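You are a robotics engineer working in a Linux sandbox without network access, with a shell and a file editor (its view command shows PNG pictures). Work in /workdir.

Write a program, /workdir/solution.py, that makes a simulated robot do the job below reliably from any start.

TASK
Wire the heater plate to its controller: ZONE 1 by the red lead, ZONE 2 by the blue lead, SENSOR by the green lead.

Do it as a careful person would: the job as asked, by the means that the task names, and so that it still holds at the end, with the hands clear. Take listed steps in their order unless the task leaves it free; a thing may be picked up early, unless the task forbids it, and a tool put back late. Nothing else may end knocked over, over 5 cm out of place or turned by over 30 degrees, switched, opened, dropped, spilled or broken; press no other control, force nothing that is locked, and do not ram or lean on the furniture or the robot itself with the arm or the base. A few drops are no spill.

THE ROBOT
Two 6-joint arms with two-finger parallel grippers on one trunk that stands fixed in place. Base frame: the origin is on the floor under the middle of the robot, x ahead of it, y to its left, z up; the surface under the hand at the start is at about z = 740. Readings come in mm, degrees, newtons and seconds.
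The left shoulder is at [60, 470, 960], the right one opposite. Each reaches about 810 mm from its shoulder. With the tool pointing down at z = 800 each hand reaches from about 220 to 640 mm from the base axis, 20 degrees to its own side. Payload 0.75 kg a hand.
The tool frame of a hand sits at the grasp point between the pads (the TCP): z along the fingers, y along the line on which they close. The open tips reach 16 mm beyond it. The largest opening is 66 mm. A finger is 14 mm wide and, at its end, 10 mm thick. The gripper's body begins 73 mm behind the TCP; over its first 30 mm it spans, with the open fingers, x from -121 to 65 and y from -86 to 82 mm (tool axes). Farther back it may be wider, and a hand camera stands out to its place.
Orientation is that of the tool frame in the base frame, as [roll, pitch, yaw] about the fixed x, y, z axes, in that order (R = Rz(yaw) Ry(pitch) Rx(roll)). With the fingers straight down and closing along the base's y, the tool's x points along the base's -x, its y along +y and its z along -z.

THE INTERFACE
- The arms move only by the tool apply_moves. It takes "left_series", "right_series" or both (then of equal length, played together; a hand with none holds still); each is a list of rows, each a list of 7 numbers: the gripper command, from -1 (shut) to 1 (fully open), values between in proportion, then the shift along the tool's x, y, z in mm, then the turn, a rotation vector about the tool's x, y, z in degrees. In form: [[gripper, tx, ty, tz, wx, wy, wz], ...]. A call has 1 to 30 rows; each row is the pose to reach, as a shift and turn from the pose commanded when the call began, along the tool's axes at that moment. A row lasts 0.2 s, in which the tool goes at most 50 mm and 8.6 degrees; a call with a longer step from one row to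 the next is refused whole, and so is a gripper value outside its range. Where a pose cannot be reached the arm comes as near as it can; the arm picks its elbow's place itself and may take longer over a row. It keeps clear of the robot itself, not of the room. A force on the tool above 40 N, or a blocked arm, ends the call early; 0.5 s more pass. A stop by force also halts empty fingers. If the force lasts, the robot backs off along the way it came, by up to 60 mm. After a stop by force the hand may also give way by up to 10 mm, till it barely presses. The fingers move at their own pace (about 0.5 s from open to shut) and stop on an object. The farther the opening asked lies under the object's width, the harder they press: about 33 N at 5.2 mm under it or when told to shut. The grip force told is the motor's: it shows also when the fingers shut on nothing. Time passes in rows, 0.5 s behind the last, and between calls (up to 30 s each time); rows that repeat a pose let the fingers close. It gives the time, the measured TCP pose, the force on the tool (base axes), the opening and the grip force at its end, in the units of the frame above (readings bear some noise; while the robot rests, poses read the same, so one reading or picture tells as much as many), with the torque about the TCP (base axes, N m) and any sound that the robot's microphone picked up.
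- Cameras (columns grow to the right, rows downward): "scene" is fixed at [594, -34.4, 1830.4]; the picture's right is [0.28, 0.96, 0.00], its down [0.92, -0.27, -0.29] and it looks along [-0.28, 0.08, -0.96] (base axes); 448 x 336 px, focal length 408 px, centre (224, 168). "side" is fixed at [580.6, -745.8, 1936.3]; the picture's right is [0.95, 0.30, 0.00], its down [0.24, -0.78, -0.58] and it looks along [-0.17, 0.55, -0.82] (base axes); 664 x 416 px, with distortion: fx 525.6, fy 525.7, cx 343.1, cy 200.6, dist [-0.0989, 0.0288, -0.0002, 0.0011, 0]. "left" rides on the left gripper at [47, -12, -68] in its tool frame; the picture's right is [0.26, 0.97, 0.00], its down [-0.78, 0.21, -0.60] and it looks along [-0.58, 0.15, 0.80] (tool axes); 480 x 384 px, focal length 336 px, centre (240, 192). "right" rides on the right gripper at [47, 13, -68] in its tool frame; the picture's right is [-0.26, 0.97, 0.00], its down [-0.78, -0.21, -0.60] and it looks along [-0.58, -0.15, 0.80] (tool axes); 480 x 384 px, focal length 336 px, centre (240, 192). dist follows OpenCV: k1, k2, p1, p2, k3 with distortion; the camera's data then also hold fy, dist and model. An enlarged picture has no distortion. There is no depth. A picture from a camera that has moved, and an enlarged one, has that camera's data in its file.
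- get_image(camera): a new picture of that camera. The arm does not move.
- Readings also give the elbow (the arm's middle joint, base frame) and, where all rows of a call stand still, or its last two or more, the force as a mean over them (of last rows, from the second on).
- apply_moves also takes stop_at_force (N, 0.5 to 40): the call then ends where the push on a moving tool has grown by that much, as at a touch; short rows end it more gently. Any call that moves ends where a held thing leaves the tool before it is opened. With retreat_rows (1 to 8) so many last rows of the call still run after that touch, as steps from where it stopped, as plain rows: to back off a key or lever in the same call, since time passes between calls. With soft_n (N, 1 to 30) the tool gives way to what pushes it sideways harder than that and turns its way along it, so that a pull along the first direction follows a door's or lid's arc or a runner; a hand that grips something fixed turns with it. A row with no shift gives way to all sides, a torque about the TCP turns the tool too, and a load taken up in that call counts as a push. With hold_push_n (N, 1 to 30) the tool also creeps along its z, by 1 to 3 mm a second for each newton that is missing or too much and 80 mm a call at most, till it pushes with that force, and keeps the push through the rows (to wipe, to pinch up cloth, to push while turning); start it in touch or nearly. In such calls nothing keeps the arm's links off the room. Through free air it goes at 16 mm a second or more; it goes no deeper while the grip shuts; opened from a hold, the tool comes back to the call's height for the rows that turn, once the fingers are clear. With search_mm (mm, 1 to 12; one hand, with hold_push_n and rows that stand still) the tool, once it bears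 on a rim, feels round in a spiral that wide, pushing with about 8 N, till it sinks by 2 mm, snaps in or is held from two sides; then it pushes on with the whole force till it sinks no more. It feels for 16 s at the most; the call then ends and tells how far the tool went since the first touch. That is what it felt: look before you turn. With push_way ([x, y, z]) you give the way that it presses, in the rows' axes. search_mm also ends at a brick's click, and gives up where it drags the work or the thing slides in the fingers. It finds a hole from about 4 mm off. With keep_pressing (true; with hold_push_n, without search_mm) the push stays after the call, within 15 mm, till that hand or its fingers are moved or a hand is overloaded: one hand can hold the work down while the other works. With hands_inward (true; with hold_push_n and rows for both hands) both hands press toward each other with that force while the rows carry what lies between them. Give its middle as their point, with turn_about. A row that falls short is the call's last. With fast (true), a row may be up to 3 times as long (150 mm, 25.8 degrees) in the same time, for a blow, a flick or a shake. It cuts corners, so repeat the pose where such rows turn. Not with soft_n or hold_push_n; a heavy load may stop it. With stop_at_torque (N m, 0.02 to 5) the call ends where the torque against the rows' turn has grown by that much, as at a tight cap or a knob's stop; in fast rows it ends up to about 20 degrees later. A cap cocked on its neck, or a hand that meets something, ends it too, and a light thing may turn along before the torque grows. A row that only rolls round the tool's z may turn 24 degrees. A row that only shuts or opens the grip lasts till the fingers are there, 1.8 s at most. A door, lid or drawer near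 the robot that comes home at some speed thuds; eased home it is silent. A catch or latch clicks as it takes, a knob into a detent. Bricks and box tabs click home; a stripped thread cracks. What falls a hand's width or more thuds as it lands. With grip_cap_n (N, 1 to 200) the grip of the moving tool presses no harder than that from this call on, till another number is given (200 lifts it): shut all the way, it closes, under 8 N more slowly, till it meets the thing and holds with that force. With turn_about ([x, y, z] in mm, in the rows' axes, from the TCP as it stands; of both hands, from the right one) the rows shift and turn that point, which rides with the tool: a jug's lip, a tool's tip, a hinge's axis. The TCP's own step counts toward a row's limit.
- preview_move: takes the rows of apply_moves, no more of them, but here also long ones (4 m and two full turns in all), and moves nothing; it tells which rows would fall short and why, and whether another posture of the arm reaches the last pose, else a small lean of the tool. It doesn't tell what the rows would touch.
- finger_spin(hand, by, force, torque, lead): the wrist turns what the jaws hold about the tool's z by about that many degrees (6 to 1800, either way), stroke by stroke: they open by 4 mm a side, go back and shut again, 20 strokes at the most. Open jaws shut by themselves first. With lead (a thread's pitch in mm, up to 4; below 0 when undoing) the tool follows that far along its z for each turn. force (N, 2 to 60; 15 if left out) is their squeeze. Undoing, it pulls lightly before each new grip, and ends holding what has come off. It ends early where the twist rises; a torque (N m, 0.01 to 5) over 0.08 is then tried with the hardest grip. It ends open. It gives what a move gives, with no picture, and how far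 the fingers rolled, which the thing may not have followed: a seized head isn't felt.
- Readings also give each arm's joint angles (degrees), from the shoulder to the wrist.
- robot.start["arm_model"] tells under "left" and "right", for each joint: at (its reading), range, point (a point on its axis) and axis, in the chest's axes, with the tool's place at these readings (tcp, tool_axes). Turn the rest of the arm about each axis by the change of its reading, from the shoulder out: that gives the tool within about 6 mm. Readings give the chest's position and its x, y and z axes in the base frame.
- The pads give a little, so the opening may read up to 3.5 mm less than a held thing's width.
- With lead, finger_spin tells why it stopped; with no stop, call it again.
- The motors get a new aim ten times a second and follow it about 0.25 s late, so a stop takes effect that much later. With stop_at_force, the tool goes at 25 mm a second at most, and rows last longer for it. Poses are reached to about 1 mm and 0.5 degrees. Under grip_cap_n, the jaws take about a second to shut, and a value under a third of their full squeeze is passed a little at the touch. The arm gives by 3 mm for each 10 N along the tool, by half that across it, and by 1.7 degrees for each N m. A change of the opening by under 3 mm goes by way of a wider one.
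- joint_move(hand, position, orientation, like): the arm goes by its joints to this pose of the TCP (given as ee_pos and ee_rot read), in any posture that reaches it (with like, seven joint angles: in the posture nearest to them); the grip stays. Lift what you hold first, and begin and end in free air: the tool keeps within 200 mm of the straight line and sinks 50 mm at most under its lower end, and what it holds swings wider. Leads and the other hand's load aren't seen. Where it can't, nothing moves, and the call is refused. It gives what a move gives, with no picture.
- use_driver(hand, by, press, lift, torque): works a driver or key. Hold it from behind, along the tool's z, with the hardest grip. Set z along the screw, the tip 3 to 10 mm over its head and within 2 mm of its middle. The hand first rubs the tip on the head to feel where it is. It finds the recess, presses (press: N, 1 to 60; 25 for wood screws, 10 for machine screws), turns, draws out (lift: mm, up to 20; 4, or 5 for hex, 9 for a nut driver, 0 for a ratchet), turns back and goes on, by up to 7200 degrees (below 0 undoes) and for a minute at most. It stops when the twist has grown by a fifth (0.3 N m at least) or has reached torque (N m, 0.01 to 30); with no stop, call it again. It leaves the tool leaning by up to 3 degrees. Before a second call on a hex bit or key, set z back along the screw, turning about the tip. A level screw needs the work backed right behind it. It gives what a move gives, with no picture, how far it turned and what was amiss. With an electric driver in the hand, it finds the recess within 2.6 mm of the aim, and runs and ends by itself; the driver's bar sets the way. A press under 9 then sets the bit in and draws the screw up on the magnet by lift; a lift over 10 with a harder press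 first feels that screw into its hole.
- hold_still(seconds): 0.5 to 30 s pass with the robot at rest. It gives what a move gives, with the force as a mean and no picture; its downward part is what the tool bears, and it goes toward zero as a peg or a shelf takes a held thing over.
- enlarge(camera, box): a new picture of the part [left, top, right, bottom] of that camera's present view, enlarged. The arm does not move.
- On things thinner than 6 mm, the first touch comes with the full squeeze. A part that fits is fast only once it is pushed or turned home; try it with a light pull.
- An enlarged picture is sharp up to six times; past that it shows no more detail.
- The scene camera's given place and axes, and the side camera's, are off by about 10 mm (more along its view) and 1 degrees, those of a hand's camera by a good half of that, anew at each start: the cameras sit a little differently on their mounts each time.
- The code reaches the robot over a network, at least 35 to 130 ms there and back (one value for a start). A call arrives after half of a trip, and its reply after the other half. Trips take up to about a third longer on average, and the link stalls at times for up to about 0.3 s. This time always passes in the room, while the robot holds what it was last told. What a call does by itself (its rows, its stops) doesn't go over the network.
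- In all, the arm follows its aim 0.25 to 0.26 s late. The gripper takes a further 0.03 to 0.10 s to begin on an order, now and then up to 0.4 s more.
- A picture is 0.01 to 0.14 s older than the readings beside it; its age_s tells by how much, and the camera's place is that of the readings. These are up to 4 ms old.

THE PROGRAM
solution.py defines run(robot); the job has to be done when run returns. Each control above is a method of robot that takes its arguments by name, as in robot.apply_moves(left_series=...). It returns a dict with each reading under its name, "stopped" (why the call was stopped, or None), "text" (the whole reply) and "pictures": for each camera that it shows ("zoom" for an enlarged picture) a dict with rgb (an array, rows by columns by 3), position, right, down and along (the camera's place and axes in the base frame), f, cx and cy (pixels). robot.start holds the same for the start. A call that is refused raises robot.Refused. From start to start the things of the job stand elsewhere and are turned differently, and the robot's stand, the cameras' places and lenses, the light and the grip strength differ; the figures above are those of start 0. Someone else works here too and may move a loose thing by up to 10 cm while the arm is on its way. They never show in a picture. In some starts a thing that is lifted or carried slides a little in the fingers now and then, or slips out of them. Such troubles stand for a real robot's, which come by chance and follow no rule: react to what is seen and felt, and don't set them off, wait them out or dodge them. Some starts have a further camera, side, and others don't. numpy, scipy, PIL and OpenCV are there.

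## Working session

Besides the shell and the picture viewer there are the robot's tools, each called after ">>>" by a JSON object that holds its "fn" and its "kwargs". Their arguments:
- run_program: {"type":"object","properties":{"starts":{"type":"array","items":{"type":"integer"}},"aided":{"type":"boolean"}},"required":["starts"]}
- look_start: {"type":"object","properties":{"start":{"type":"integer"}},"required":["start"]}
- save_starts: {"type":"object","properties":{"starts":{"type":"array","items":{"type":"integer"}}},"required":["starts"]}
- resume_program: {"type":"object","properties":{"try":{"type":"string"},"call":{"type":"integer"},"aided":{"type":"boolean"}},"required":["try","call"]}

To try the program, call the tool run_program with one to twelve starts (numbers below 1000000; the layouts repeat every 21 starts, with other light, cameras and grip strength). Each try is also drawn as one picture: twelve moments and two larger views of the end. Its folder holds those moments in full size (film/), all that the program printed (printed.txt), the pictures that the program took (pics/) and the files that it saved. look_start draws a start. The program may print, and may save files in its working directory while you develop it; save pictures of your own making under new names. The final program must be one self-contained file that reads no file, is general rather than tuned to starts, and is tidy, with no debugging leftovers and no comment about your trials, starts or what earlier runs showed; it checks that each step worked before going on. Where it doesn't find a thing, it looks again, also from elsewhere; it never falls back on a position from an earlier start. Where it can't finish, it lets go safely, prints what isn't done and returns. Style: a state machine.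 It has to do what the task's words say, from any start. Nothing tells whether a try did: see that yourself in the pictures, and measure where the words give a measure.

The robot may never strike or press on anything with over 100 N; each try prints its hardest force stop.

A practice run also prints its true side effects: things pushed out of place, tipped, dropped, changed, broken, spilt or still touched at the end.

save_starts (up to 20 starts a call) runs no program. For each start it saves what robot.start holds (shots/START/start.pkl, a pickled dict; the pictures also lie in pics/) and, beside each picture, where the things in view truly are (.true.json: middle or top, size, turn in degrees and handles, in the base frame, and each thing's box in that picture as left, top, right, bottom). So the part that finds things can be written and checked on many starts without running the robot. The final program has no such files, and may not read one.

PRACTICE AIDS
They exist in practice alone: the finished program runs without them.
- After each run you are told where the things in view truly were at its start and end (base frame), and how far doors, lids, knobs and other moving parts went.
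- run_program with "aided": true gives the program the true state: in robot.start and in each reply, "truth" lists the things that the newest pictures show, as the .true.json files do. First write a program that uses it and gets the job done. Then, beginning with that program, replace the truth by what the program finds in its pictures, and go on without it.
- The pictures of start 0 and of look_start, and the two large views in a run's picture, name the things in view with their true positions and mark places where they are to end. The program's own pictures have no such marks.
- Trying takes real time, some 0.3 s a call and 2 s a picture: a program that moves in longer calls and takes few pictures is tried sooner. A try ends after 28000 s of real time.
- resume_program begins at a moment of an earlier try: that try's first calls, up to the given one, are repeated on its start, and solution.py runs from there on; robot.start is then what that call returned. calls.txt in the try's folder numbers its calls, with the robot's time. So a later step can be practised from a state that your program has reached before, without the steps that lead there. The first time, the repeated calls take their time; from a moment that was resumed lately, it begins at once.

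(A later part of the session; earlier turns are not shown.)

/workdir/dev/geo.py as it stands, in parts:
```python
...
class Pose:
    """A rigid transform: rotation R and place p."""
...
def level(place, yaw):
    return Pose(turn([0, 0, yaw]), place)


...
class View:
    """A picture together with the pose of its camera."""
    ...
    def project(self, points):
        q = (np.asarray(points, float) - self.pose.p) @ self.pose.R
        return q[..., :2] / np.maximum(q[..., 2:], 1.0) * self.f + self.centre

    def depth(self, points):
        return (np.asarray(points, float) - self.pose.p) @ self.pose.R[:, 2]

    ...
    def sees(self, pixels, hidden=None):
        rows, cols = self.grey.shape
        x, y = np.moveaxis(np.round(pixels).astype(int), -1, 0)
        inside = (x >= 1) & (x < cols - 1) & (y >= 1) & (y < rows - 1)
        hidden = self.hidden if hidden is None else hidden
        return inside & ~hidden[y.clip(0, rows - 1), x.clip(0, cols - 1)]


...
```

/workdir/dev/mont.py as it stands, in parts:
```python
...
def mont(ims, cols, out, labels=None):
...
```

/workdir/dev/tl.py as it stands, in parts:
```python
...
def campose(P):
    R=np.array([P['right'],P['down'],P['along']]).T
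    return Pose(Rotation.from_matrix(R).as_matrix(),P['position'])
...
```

View /workdir/dev/v4.png

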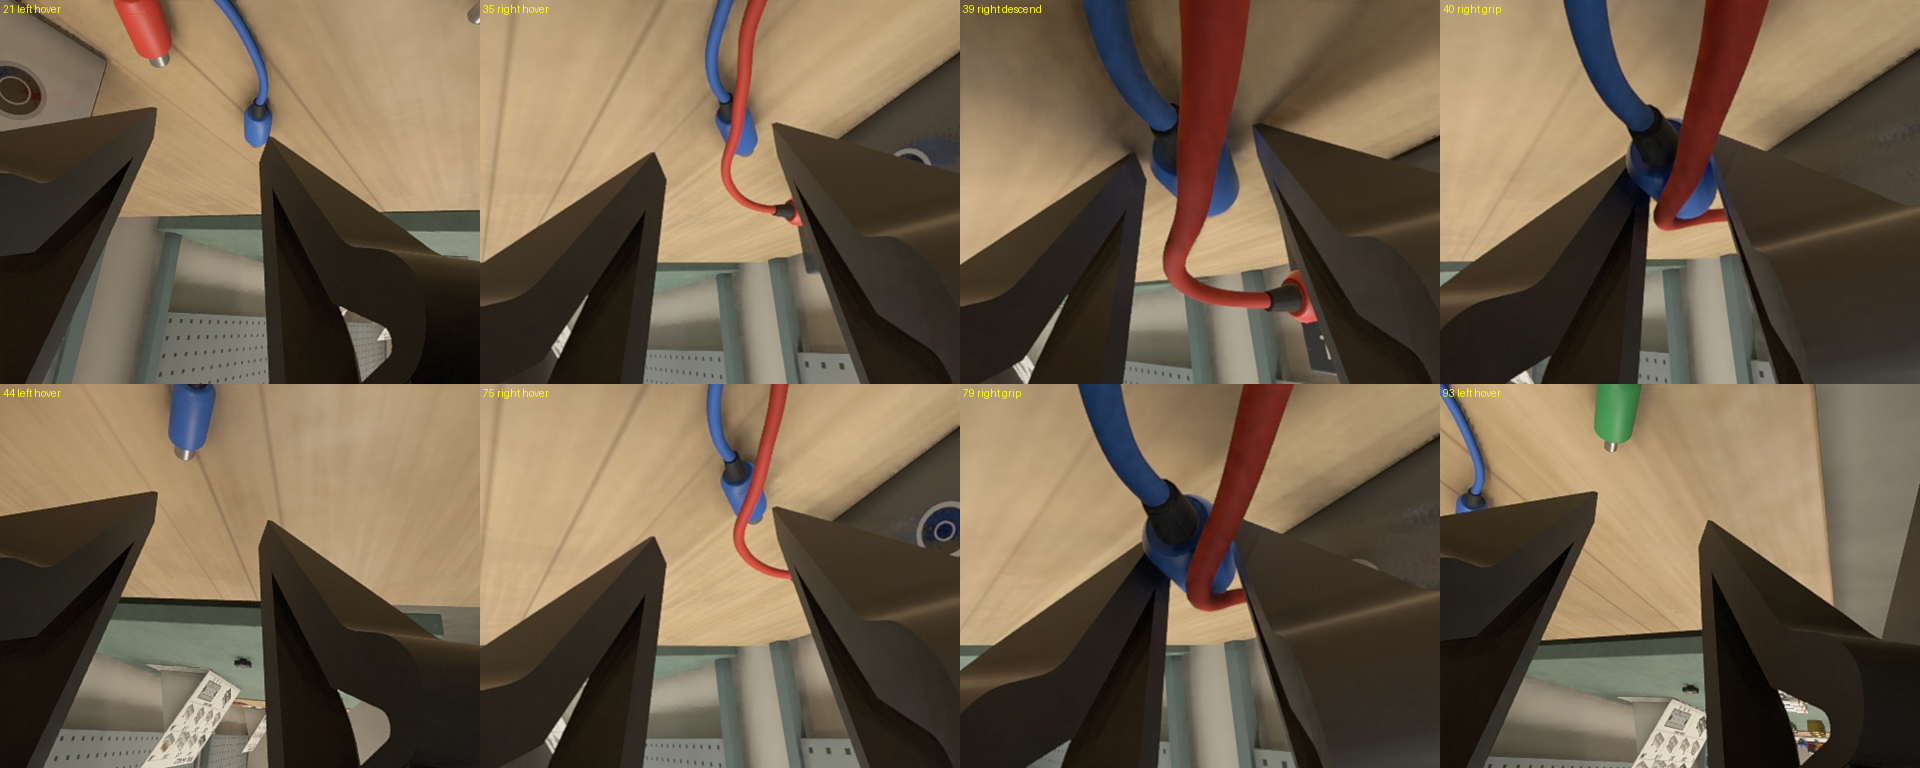

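View /workdir/dev/v.png

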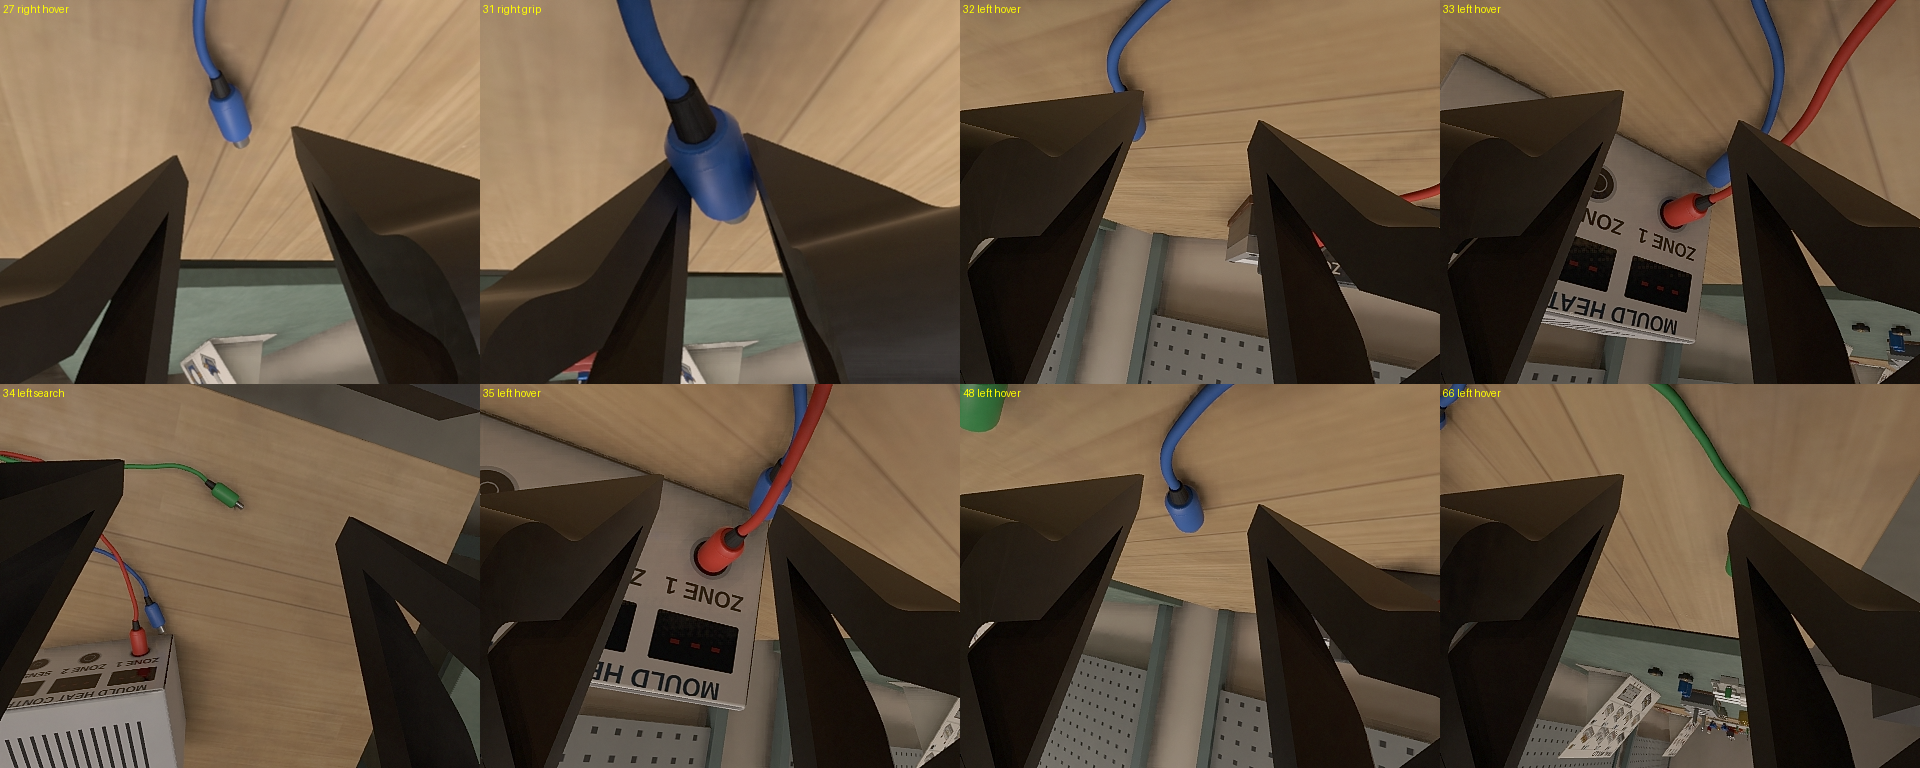

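```bash
cd /workdir/dev && cat lay.py tl.py mont.py; python3 -c "
import json
t=json.load(open('../shots/3/pics/000_scene.true.json'))
print(json.dumps(t)[:2500])
"; ls ../runs/016_start3 ../runs/016_start3/film; python3 - <<'E'
import pickle,numpy as np
from mont import mont
ims=[pickle.load(open(f'../shots/{s}/start.pkl','rb'))['pictures']['scene']['rgb'] for s in (3,4,5,6,7,8,9,10,11,12,13,14)]
mont(ims,4,'/workdir/dev/v.png',[str(s) for s in (3,4,5,6,7,8,9,10,11,12,13,14)])
E
```

```text
from tl import *
M={'left':FaceModel(False,-42,84),'right':FaceModel(True,-44.2,36)}
name={'left':'heat controller','right':'heater plate'}
lay={s:{'plugs':{}} for s in range(21)}
for s in range(40):
    for f in glob.glob(f'/workdir/shots/{s}/pics/*.true.json'):
        for t in json.load(open(f))['things']:
            if 'heat' in t['name']:
                p=level((*t['centre'][:2],SOCKET_Z),t['yaw']+90)@Pose(p=(-t['size'][1]/2,0,0)); lay[s%21][t['name']]=(p.p,p.yaw,True)
            elif 'plug' in t['name']:
                p=level(t['centre'],t['yaw']+90)@Pose(p=(16,0,0)); lay[s%21]['plugs'][t['name'].split()[0],'left' if t['yaw']>-90 else 'right']=(p.p,p.yaw)
p=level((689,-97,SOCKET_Z),-3)@Pose(p=(-110,0,0)); lay[0]['heater plate']=(p.p,p.yaw,True)
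for s in range(21):
    for h in name:
        if name[h] in lay[s]: continue
        E=[]
        for k in (s,s+21):
            if k>=40: continue
            d=pickle.load(open(f'/workdir/shots/{k}/start.pkl','rb')); P=d['pictures'][h]; tool=toolpose(d,h); m,q=calibrate_mount([P],tool.inv()@campose(P),66)
            v=View(P,tool@m); v.hidden=finger_mask(v,tool,66); f=find_face(v,M[h])[0]
            fix=level(f.p,f.yaw).R@f.R.T; E.append(np.r_[tool.p+fix@(f.p-tool.p),f.yaw])
        E=np.mean(E,0); lay[s][name[h]]=(np.r_[E[:2],SOCKET_Z],E[3],False)
pickle.dump(lay,open('lay.pkl','wb'))
# offline helpers
import pickle, sys, glob, json
sys.path.insert(0,'/workdir/dev')
for f in ('geo','hand','plug','face','kin'):
    try: exec(compile(open(f'/workdir/dev/{f}.py').read(),f'/workdir/dev/{f}.py','exec'))
    except FileNotFoundError: pass
from mont import mont
np.set_printoptions(precision=2, suppress=True, linewidth=200)
def campose(P):
    R=np.array([P['right'],P['down'],P['along']]).T
    return Pose(Rotation.from_matrix(R).as_matrix(),P['position'])
def toolpose(st,h): return Pose(Rotation.from_euler('xyz',st[h+'_ee_rot'],degrees=True).as_matrix(),st[h+'_ee_pos'])
def loadlog(n): return pickle.load(open(glob.glob(f'/workdir/runs/{n}*/log.pkl')[0],'rb'))
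def dots(im,px,c,s=1):
    for p in px:
        if abs(p).max()<3000: cv2.circle(im,tuple(int(v) for v in np.round(((p+.5)*s-.5)*16)),12,c,-1,cv2.LINE_AA,4)
def draw_plug(im,v,pose,s=1):
    for o,c in ((BARREL,(255,255,0)),(BOOT,(0,255,255)),(PIN,(255,0,255))):
        dots(im,v.project(pose(silhouette(v,pose,o,50)[0])),c,s)
MODEL0=json.loads([l for l in open('/workdir/runs/003_start0/printed.txt') if l.startswith('{"left"')][0])
CH={h:Chain(MODEL0[h],Pose(p=(0,0,960))) for h in MODEL0}
def joints(r,h): return np.delete(np.array(r[h+'_joint angles']),2)
import pickle, sys, numpy as np
from PIL import Image, ImageDraw
def mont(ims, cols, out, labels=None):
    w=max(i.shape[1] for i in ims); h=max(i.shape[0] for i in ims)
    rows=(len(ims)+cols-1)//cols
    M=Image.new('RGB',(w*cols,h*rows))
    d=ImageDraw.Draw(M)
    for k,i in enumerate(ims):
        M.paste(Image.fromarray(i),((k%cols)*w,(k//cols)*h))
        if labels: d.text(((k%cols)*w+3,(k//cols)*h+3),str(labels[k]),fill=(255,255,0))
    M.save(out)
if __name__=='__main__':
    cam=sys.argv[1]; a=int(sys.argv[2]); b=int(sys.argv[3])
    ims=[];L=[]
    for s in range(a,b):
        d=pickle.load(open(f'shots/{s}/start.pkl','rb'))
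        if cam in d['pictures']:
            ims.append(d['pictures'][cam]['rgb']);L.append(s)
    mont(ims,4,f'dev/m_{cam}_{a}.png',L)
{"time_s": 0.0, "things": [{"name": "red lead", "centre": [428.0, 109.0, 744.0], "corners": [[434.0, 358.0, 748.0], [457.0, -140.0, 748.0], [463.0, -143.0, 749.0], [439.0, 362.0, 749.0]], "top_z": 749.0, "box": [265, 181, 301, 269]}, {"name": "red plug", "centre": [454.0, 383.0, 749.0], "size": [19.0, 19.0, 56.0], "yaw": -37.0, "tilt": 90, "foot_top_z": [740.0, 759.0], "box": [272, 175, 283, 183]}, {"name": "red plug", "centre": [480.0, -162.0, 749.0], "size": [19.0, 19.0, 56.0], "yaw": -137.0, "tilt": 90, "foot_top_z": [740.0, 759.0], "box": [300, 266, 328, 283]}, {"name": "blue lead", "centre": [383.0, 18.0, 744.0], "corners": [[363.0, -227.0, 747.0], [371.0, -236.0, 749.0], [439.0, 265.0, 750.0], [433.0, 262.0, 749.0]], "top_z": 750.0, "box": [242, 191, 275, 298]}, {"name": "blue plug", "centre": [458.0, 282.0, 750.0], "size": [19.0, 19.0, 56.0], "yaw": -48.0, "tilt": 89, "foot_top_z": [739.0, 761.0], "box": [274, 186, 289, 194]}, {"name": "blue plug", "centre": [385.0, -258.0, 749.0], "size": [19.0, 19.0, 56.0], "yaw": -148.0, "tilt": 90, "foot_top_z": [740.0, 759.0], "box": [251, 295, 275, 319]}, {"name": "green lead", "centre": [252.0, 23.0, 744.0], "corners": [[243.0, 273.0, 748.0], [295.0, -223.0, 748.0], [301.0, -226.0, 749.0], [247.0, 277.0, 749.0]], "top_z": 749.0, "box": [192, 189, 209, 294]}, {"name": "green plug", "centre": [262.0, 299.0, 749.0], "size": [19.0, 19.0, 56.0], "yaw": -34.0, "tilt": 90, "foot_top_z": [740.0, 759.0], "box": [209, 183, 221, 192]}, {"name": "green plug", "centre": [319.0, -244.0, 749.0], "size": [19.0, 19.0, 56.0], "yaw": -134.0, "tilt": 90, "foot_top_z": [740.0, 759.0], "box": [208, 290, 234, 309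]}, {"name": "heater plate", "centre": [660.0, -44.0, 781.0], "size": [230.0, 220.0, 82.0], "yaw": -76.0, "tilt": 0, "foot_top_z": [740.0, 822.0], "box": [322, 197, 448, 283]}, {"name": "heat controller", "centre": [608.0, 263.0, 805.0], "size": [200.0, 150.0, 130.0], "yaw": -77.0, "tilt": 0, "foot_top_z": [740.0, 870.0], "box": [297, 143, 382, 210]}]}
../runs/016_start3:
calls.txt
film
film.png
log.pkl
log.txt
pics
printed.txt
solution.py

../runs/016_start3/film:
00_0s.png
01_31s.png
02_51s.png
03_73s.png
04_95s.png
05_114s.png
06_148s.png
07_179s.png
08_233s.png
09_291s.png
10_344s.png
11_418s.png
```

View /workdir/dev/v.png

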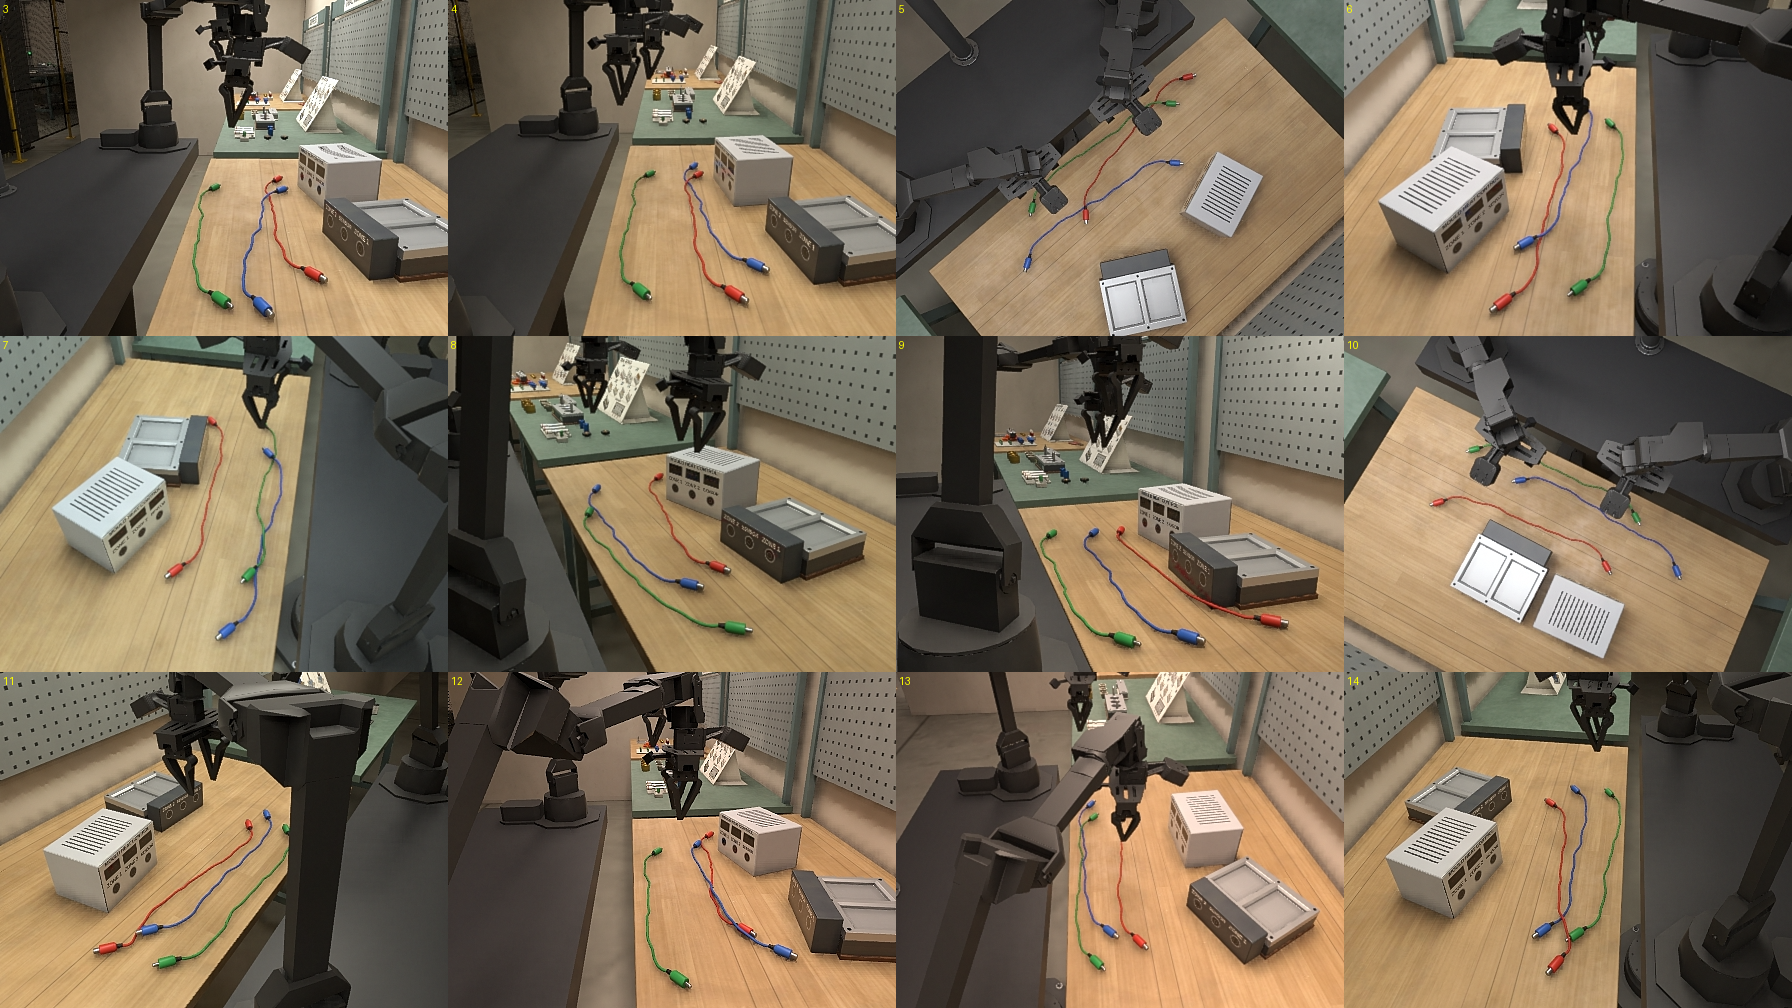

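```bash
cd /workdir/dev && cat > t21.py <<'E'
from tl import *
lay=pickle.load(open('lay.pkl','rb'))
def arch(a,b,L=546):
    t=np.linspace(0,1,60)[:,None]
    for h in range(40,500,5):
        P=[a((-44,0,0)),a((-44-h,0,0)),b((-44-h,0,0)),b((-44,0,0))]
        c=(1-t)**3*P[0]+3*(1-t)**2*t*P[1]+3*(1-t)*t*t*P[2]+t**3*P[3]
        if np.linalg.norm(np.diff(c,axis=0),axis=1).sum()>L-15: break
    return c
ims=[]
COL={'red':(255,60,60),'blue':(60,120,255),'green':(40,200,60)}
for s in range(21):
    im=np.full((270,450,3),40,np.uint8); px=lambda p:(int((560-p[1])*0.45),int((760-p[0])*0.45))
    C=level(*lay[s]['heat controller'][:2]); H=level(*lay[s]['heater plate'][:2])
    for D,w,d in ((C,100,150),(H,110,220)):
        cv2.polylines(im,[np.array([px(D(p)) for p in ((0,w,0),(d,w,0),(d,-w,0),(0,-w,0))])],True,(200,200,200))
    S={'red':(63,-63),'blue':(0,63),'green':(-63,0)}
    for c in S:
        a=arch(C@Pose(p=(0,S[c][0],0)),H@Pose(p=(0,S[c][1],0)))
        if c!='green': cv2.polylines(im,[np.array([px(p) for p in a])],False,COL[c],1)
        ends=[level(*lay[s]['plugs'][c,h]) for h in ('left','right') if (c,h) in lay[s]['plugs']]
        for e in ends: cv2.line(im,px(e((8,0,0))),px(e((-40,0,0))),COL[c],7)
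        if len(ends)==2: cv2.polylines(im,[np.array([px(p) for p in arch(*ends,L=540)])],False,COL[c],2)
    for x in (200,300,400,500): cv2.line(im,px((x,560)),px((x,540)),(255,255,0))
    ims.append(im)
mont(ims,4,'v.png',list(range(21)))
E
python3 t21.py
```

```text
(no output)
```

View /workdir/dev/v.png

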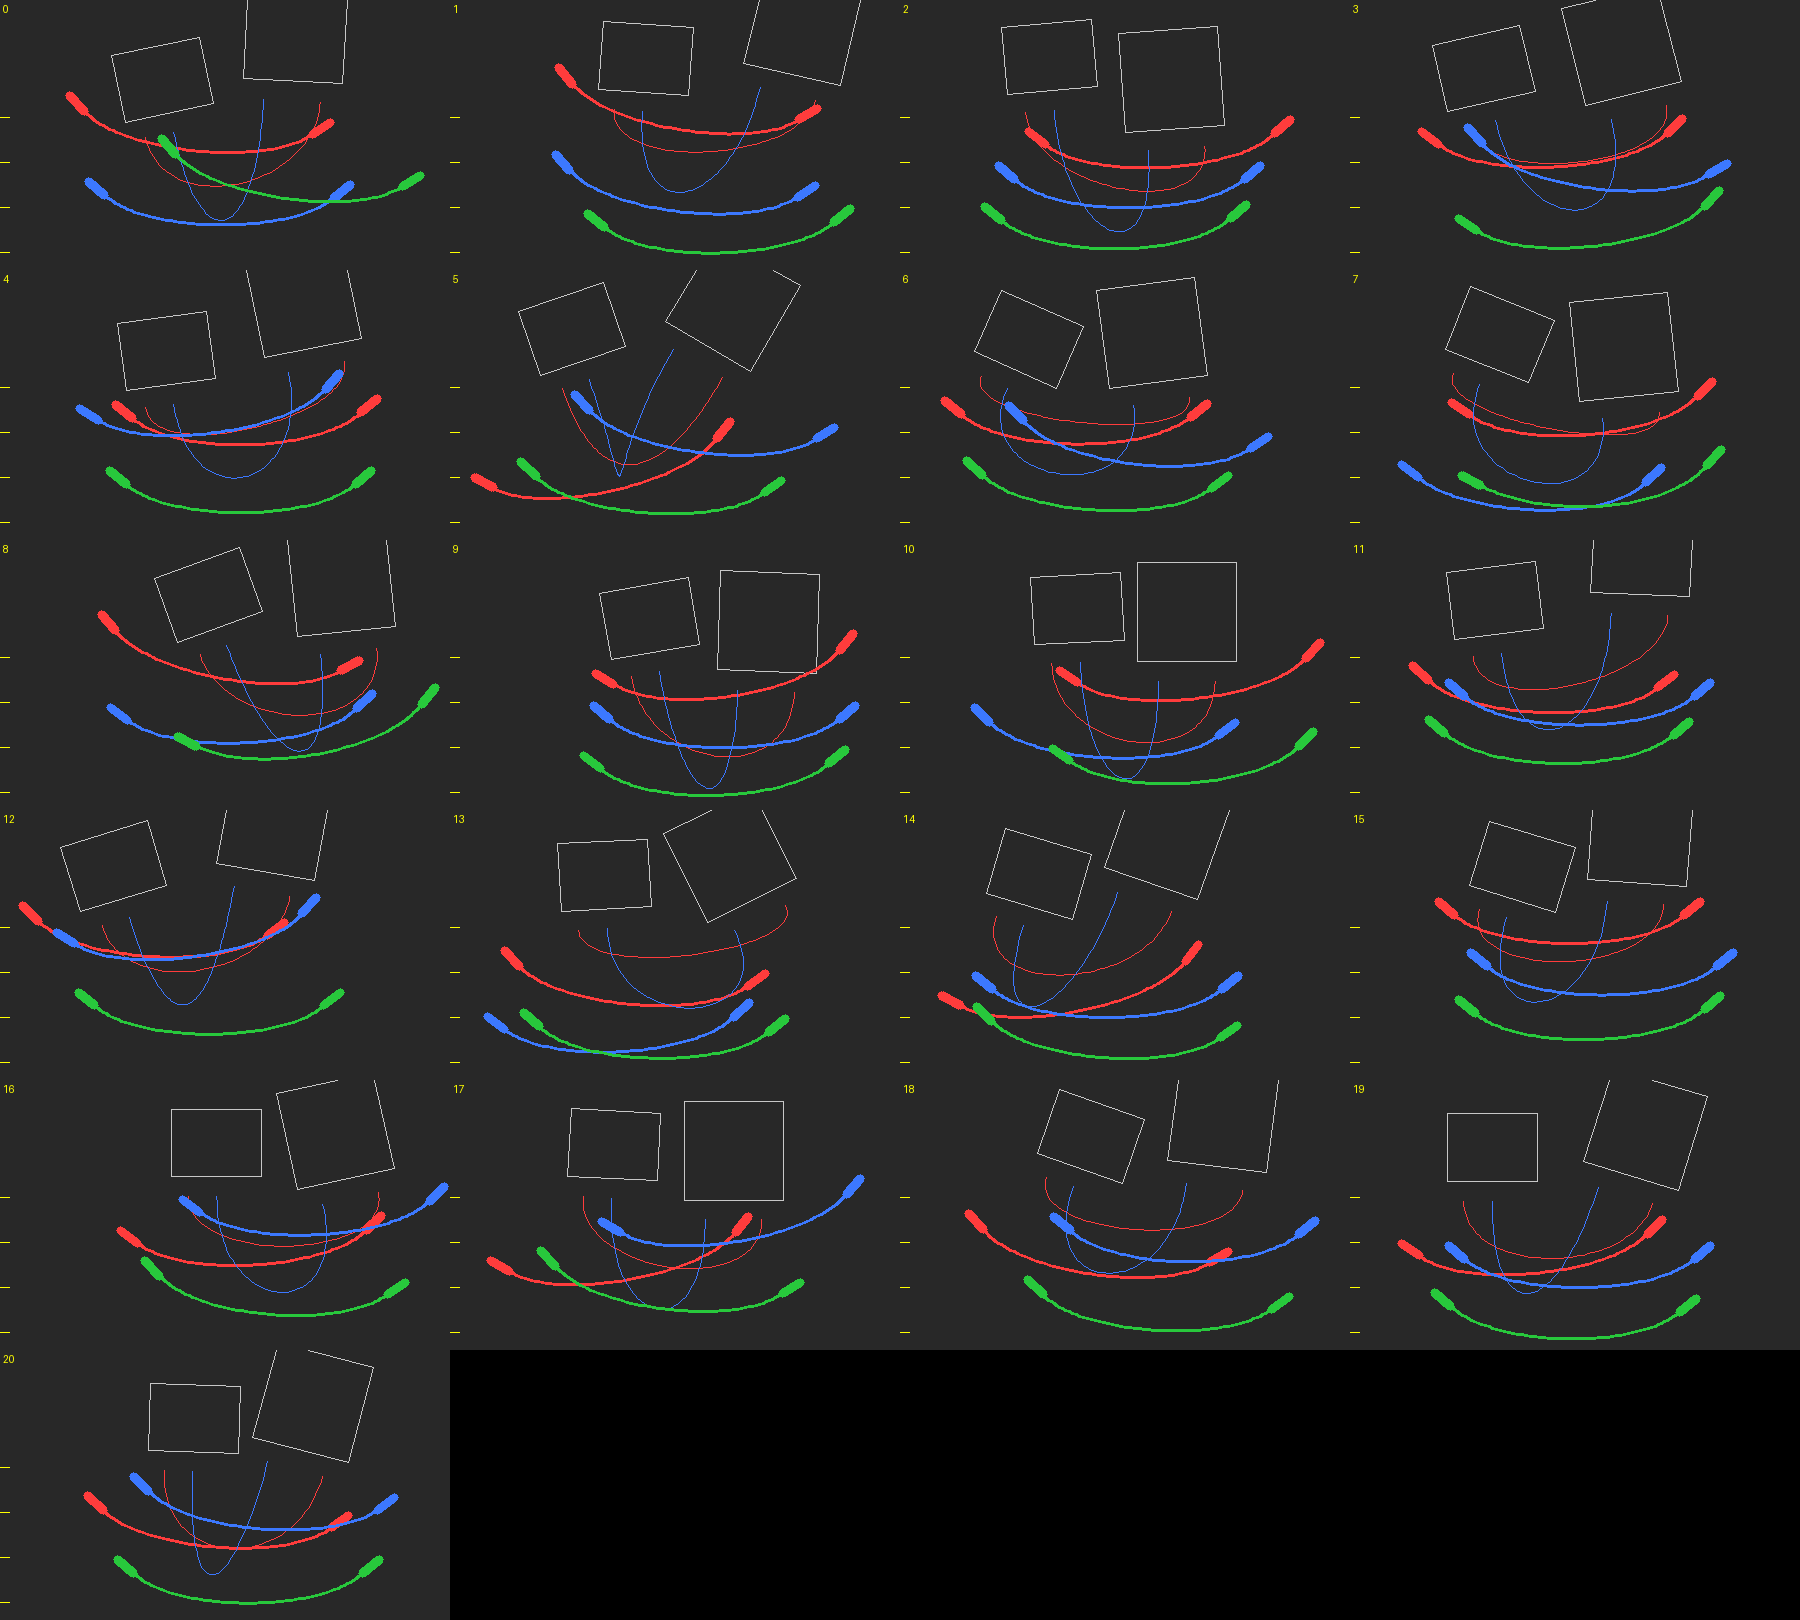

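```bash
cd /workdir/dev && cat > t22.py <<'E'
from tl import *
lay=pickle.load(open('lay.pkl','rb'))
ims=[];L=[]
for l,c,h in ((12,'red','right'),(12,'blue','left'),(16,'red','right'),(18,'red','right'),(20,'red','right'),(14,'green','left'),(0,'blue','right'),(10,'green','left')):
    p=level(*lay[l]['plugs'][c,h])((-16,0,0)); cand=[]
    for s in (l,l+21):
        if s>=40: continue
        d=pickle.load(open(f'../shots/{s}/start.pkl','rb'))
        for cam,P in d['pictures'].items():
            v=View(P,campose(P)); px=v.project(p); sc=v.f/v.depth(p)
            if v.sees(px[None])[0] and v.depth(p)>0:
                r=int(90*sc); im=np.pad(P['rgb'],((r,r),(r,r),(0,0)))[int(px[1]):int(px[1])+2*r,int(px[0]):int(px[0])+2*r]
                cand.append((sc,cv2.resize(im,(240,240),interpolation=cv2.INTER_CUBIC),f'{s} {cam}'))
    cand.sort(key=lambda c:-c[0]); cand=(cand+[(0,np.zeros((240,240,3),np.uint8),'')]*3)[:3]
    ims+=[c[1] for c in cand]; L+=[c[2] for c in cand]
mont(ims,6,'v.png',L)
E
python3 t22.py
```

```text
(no output)
```

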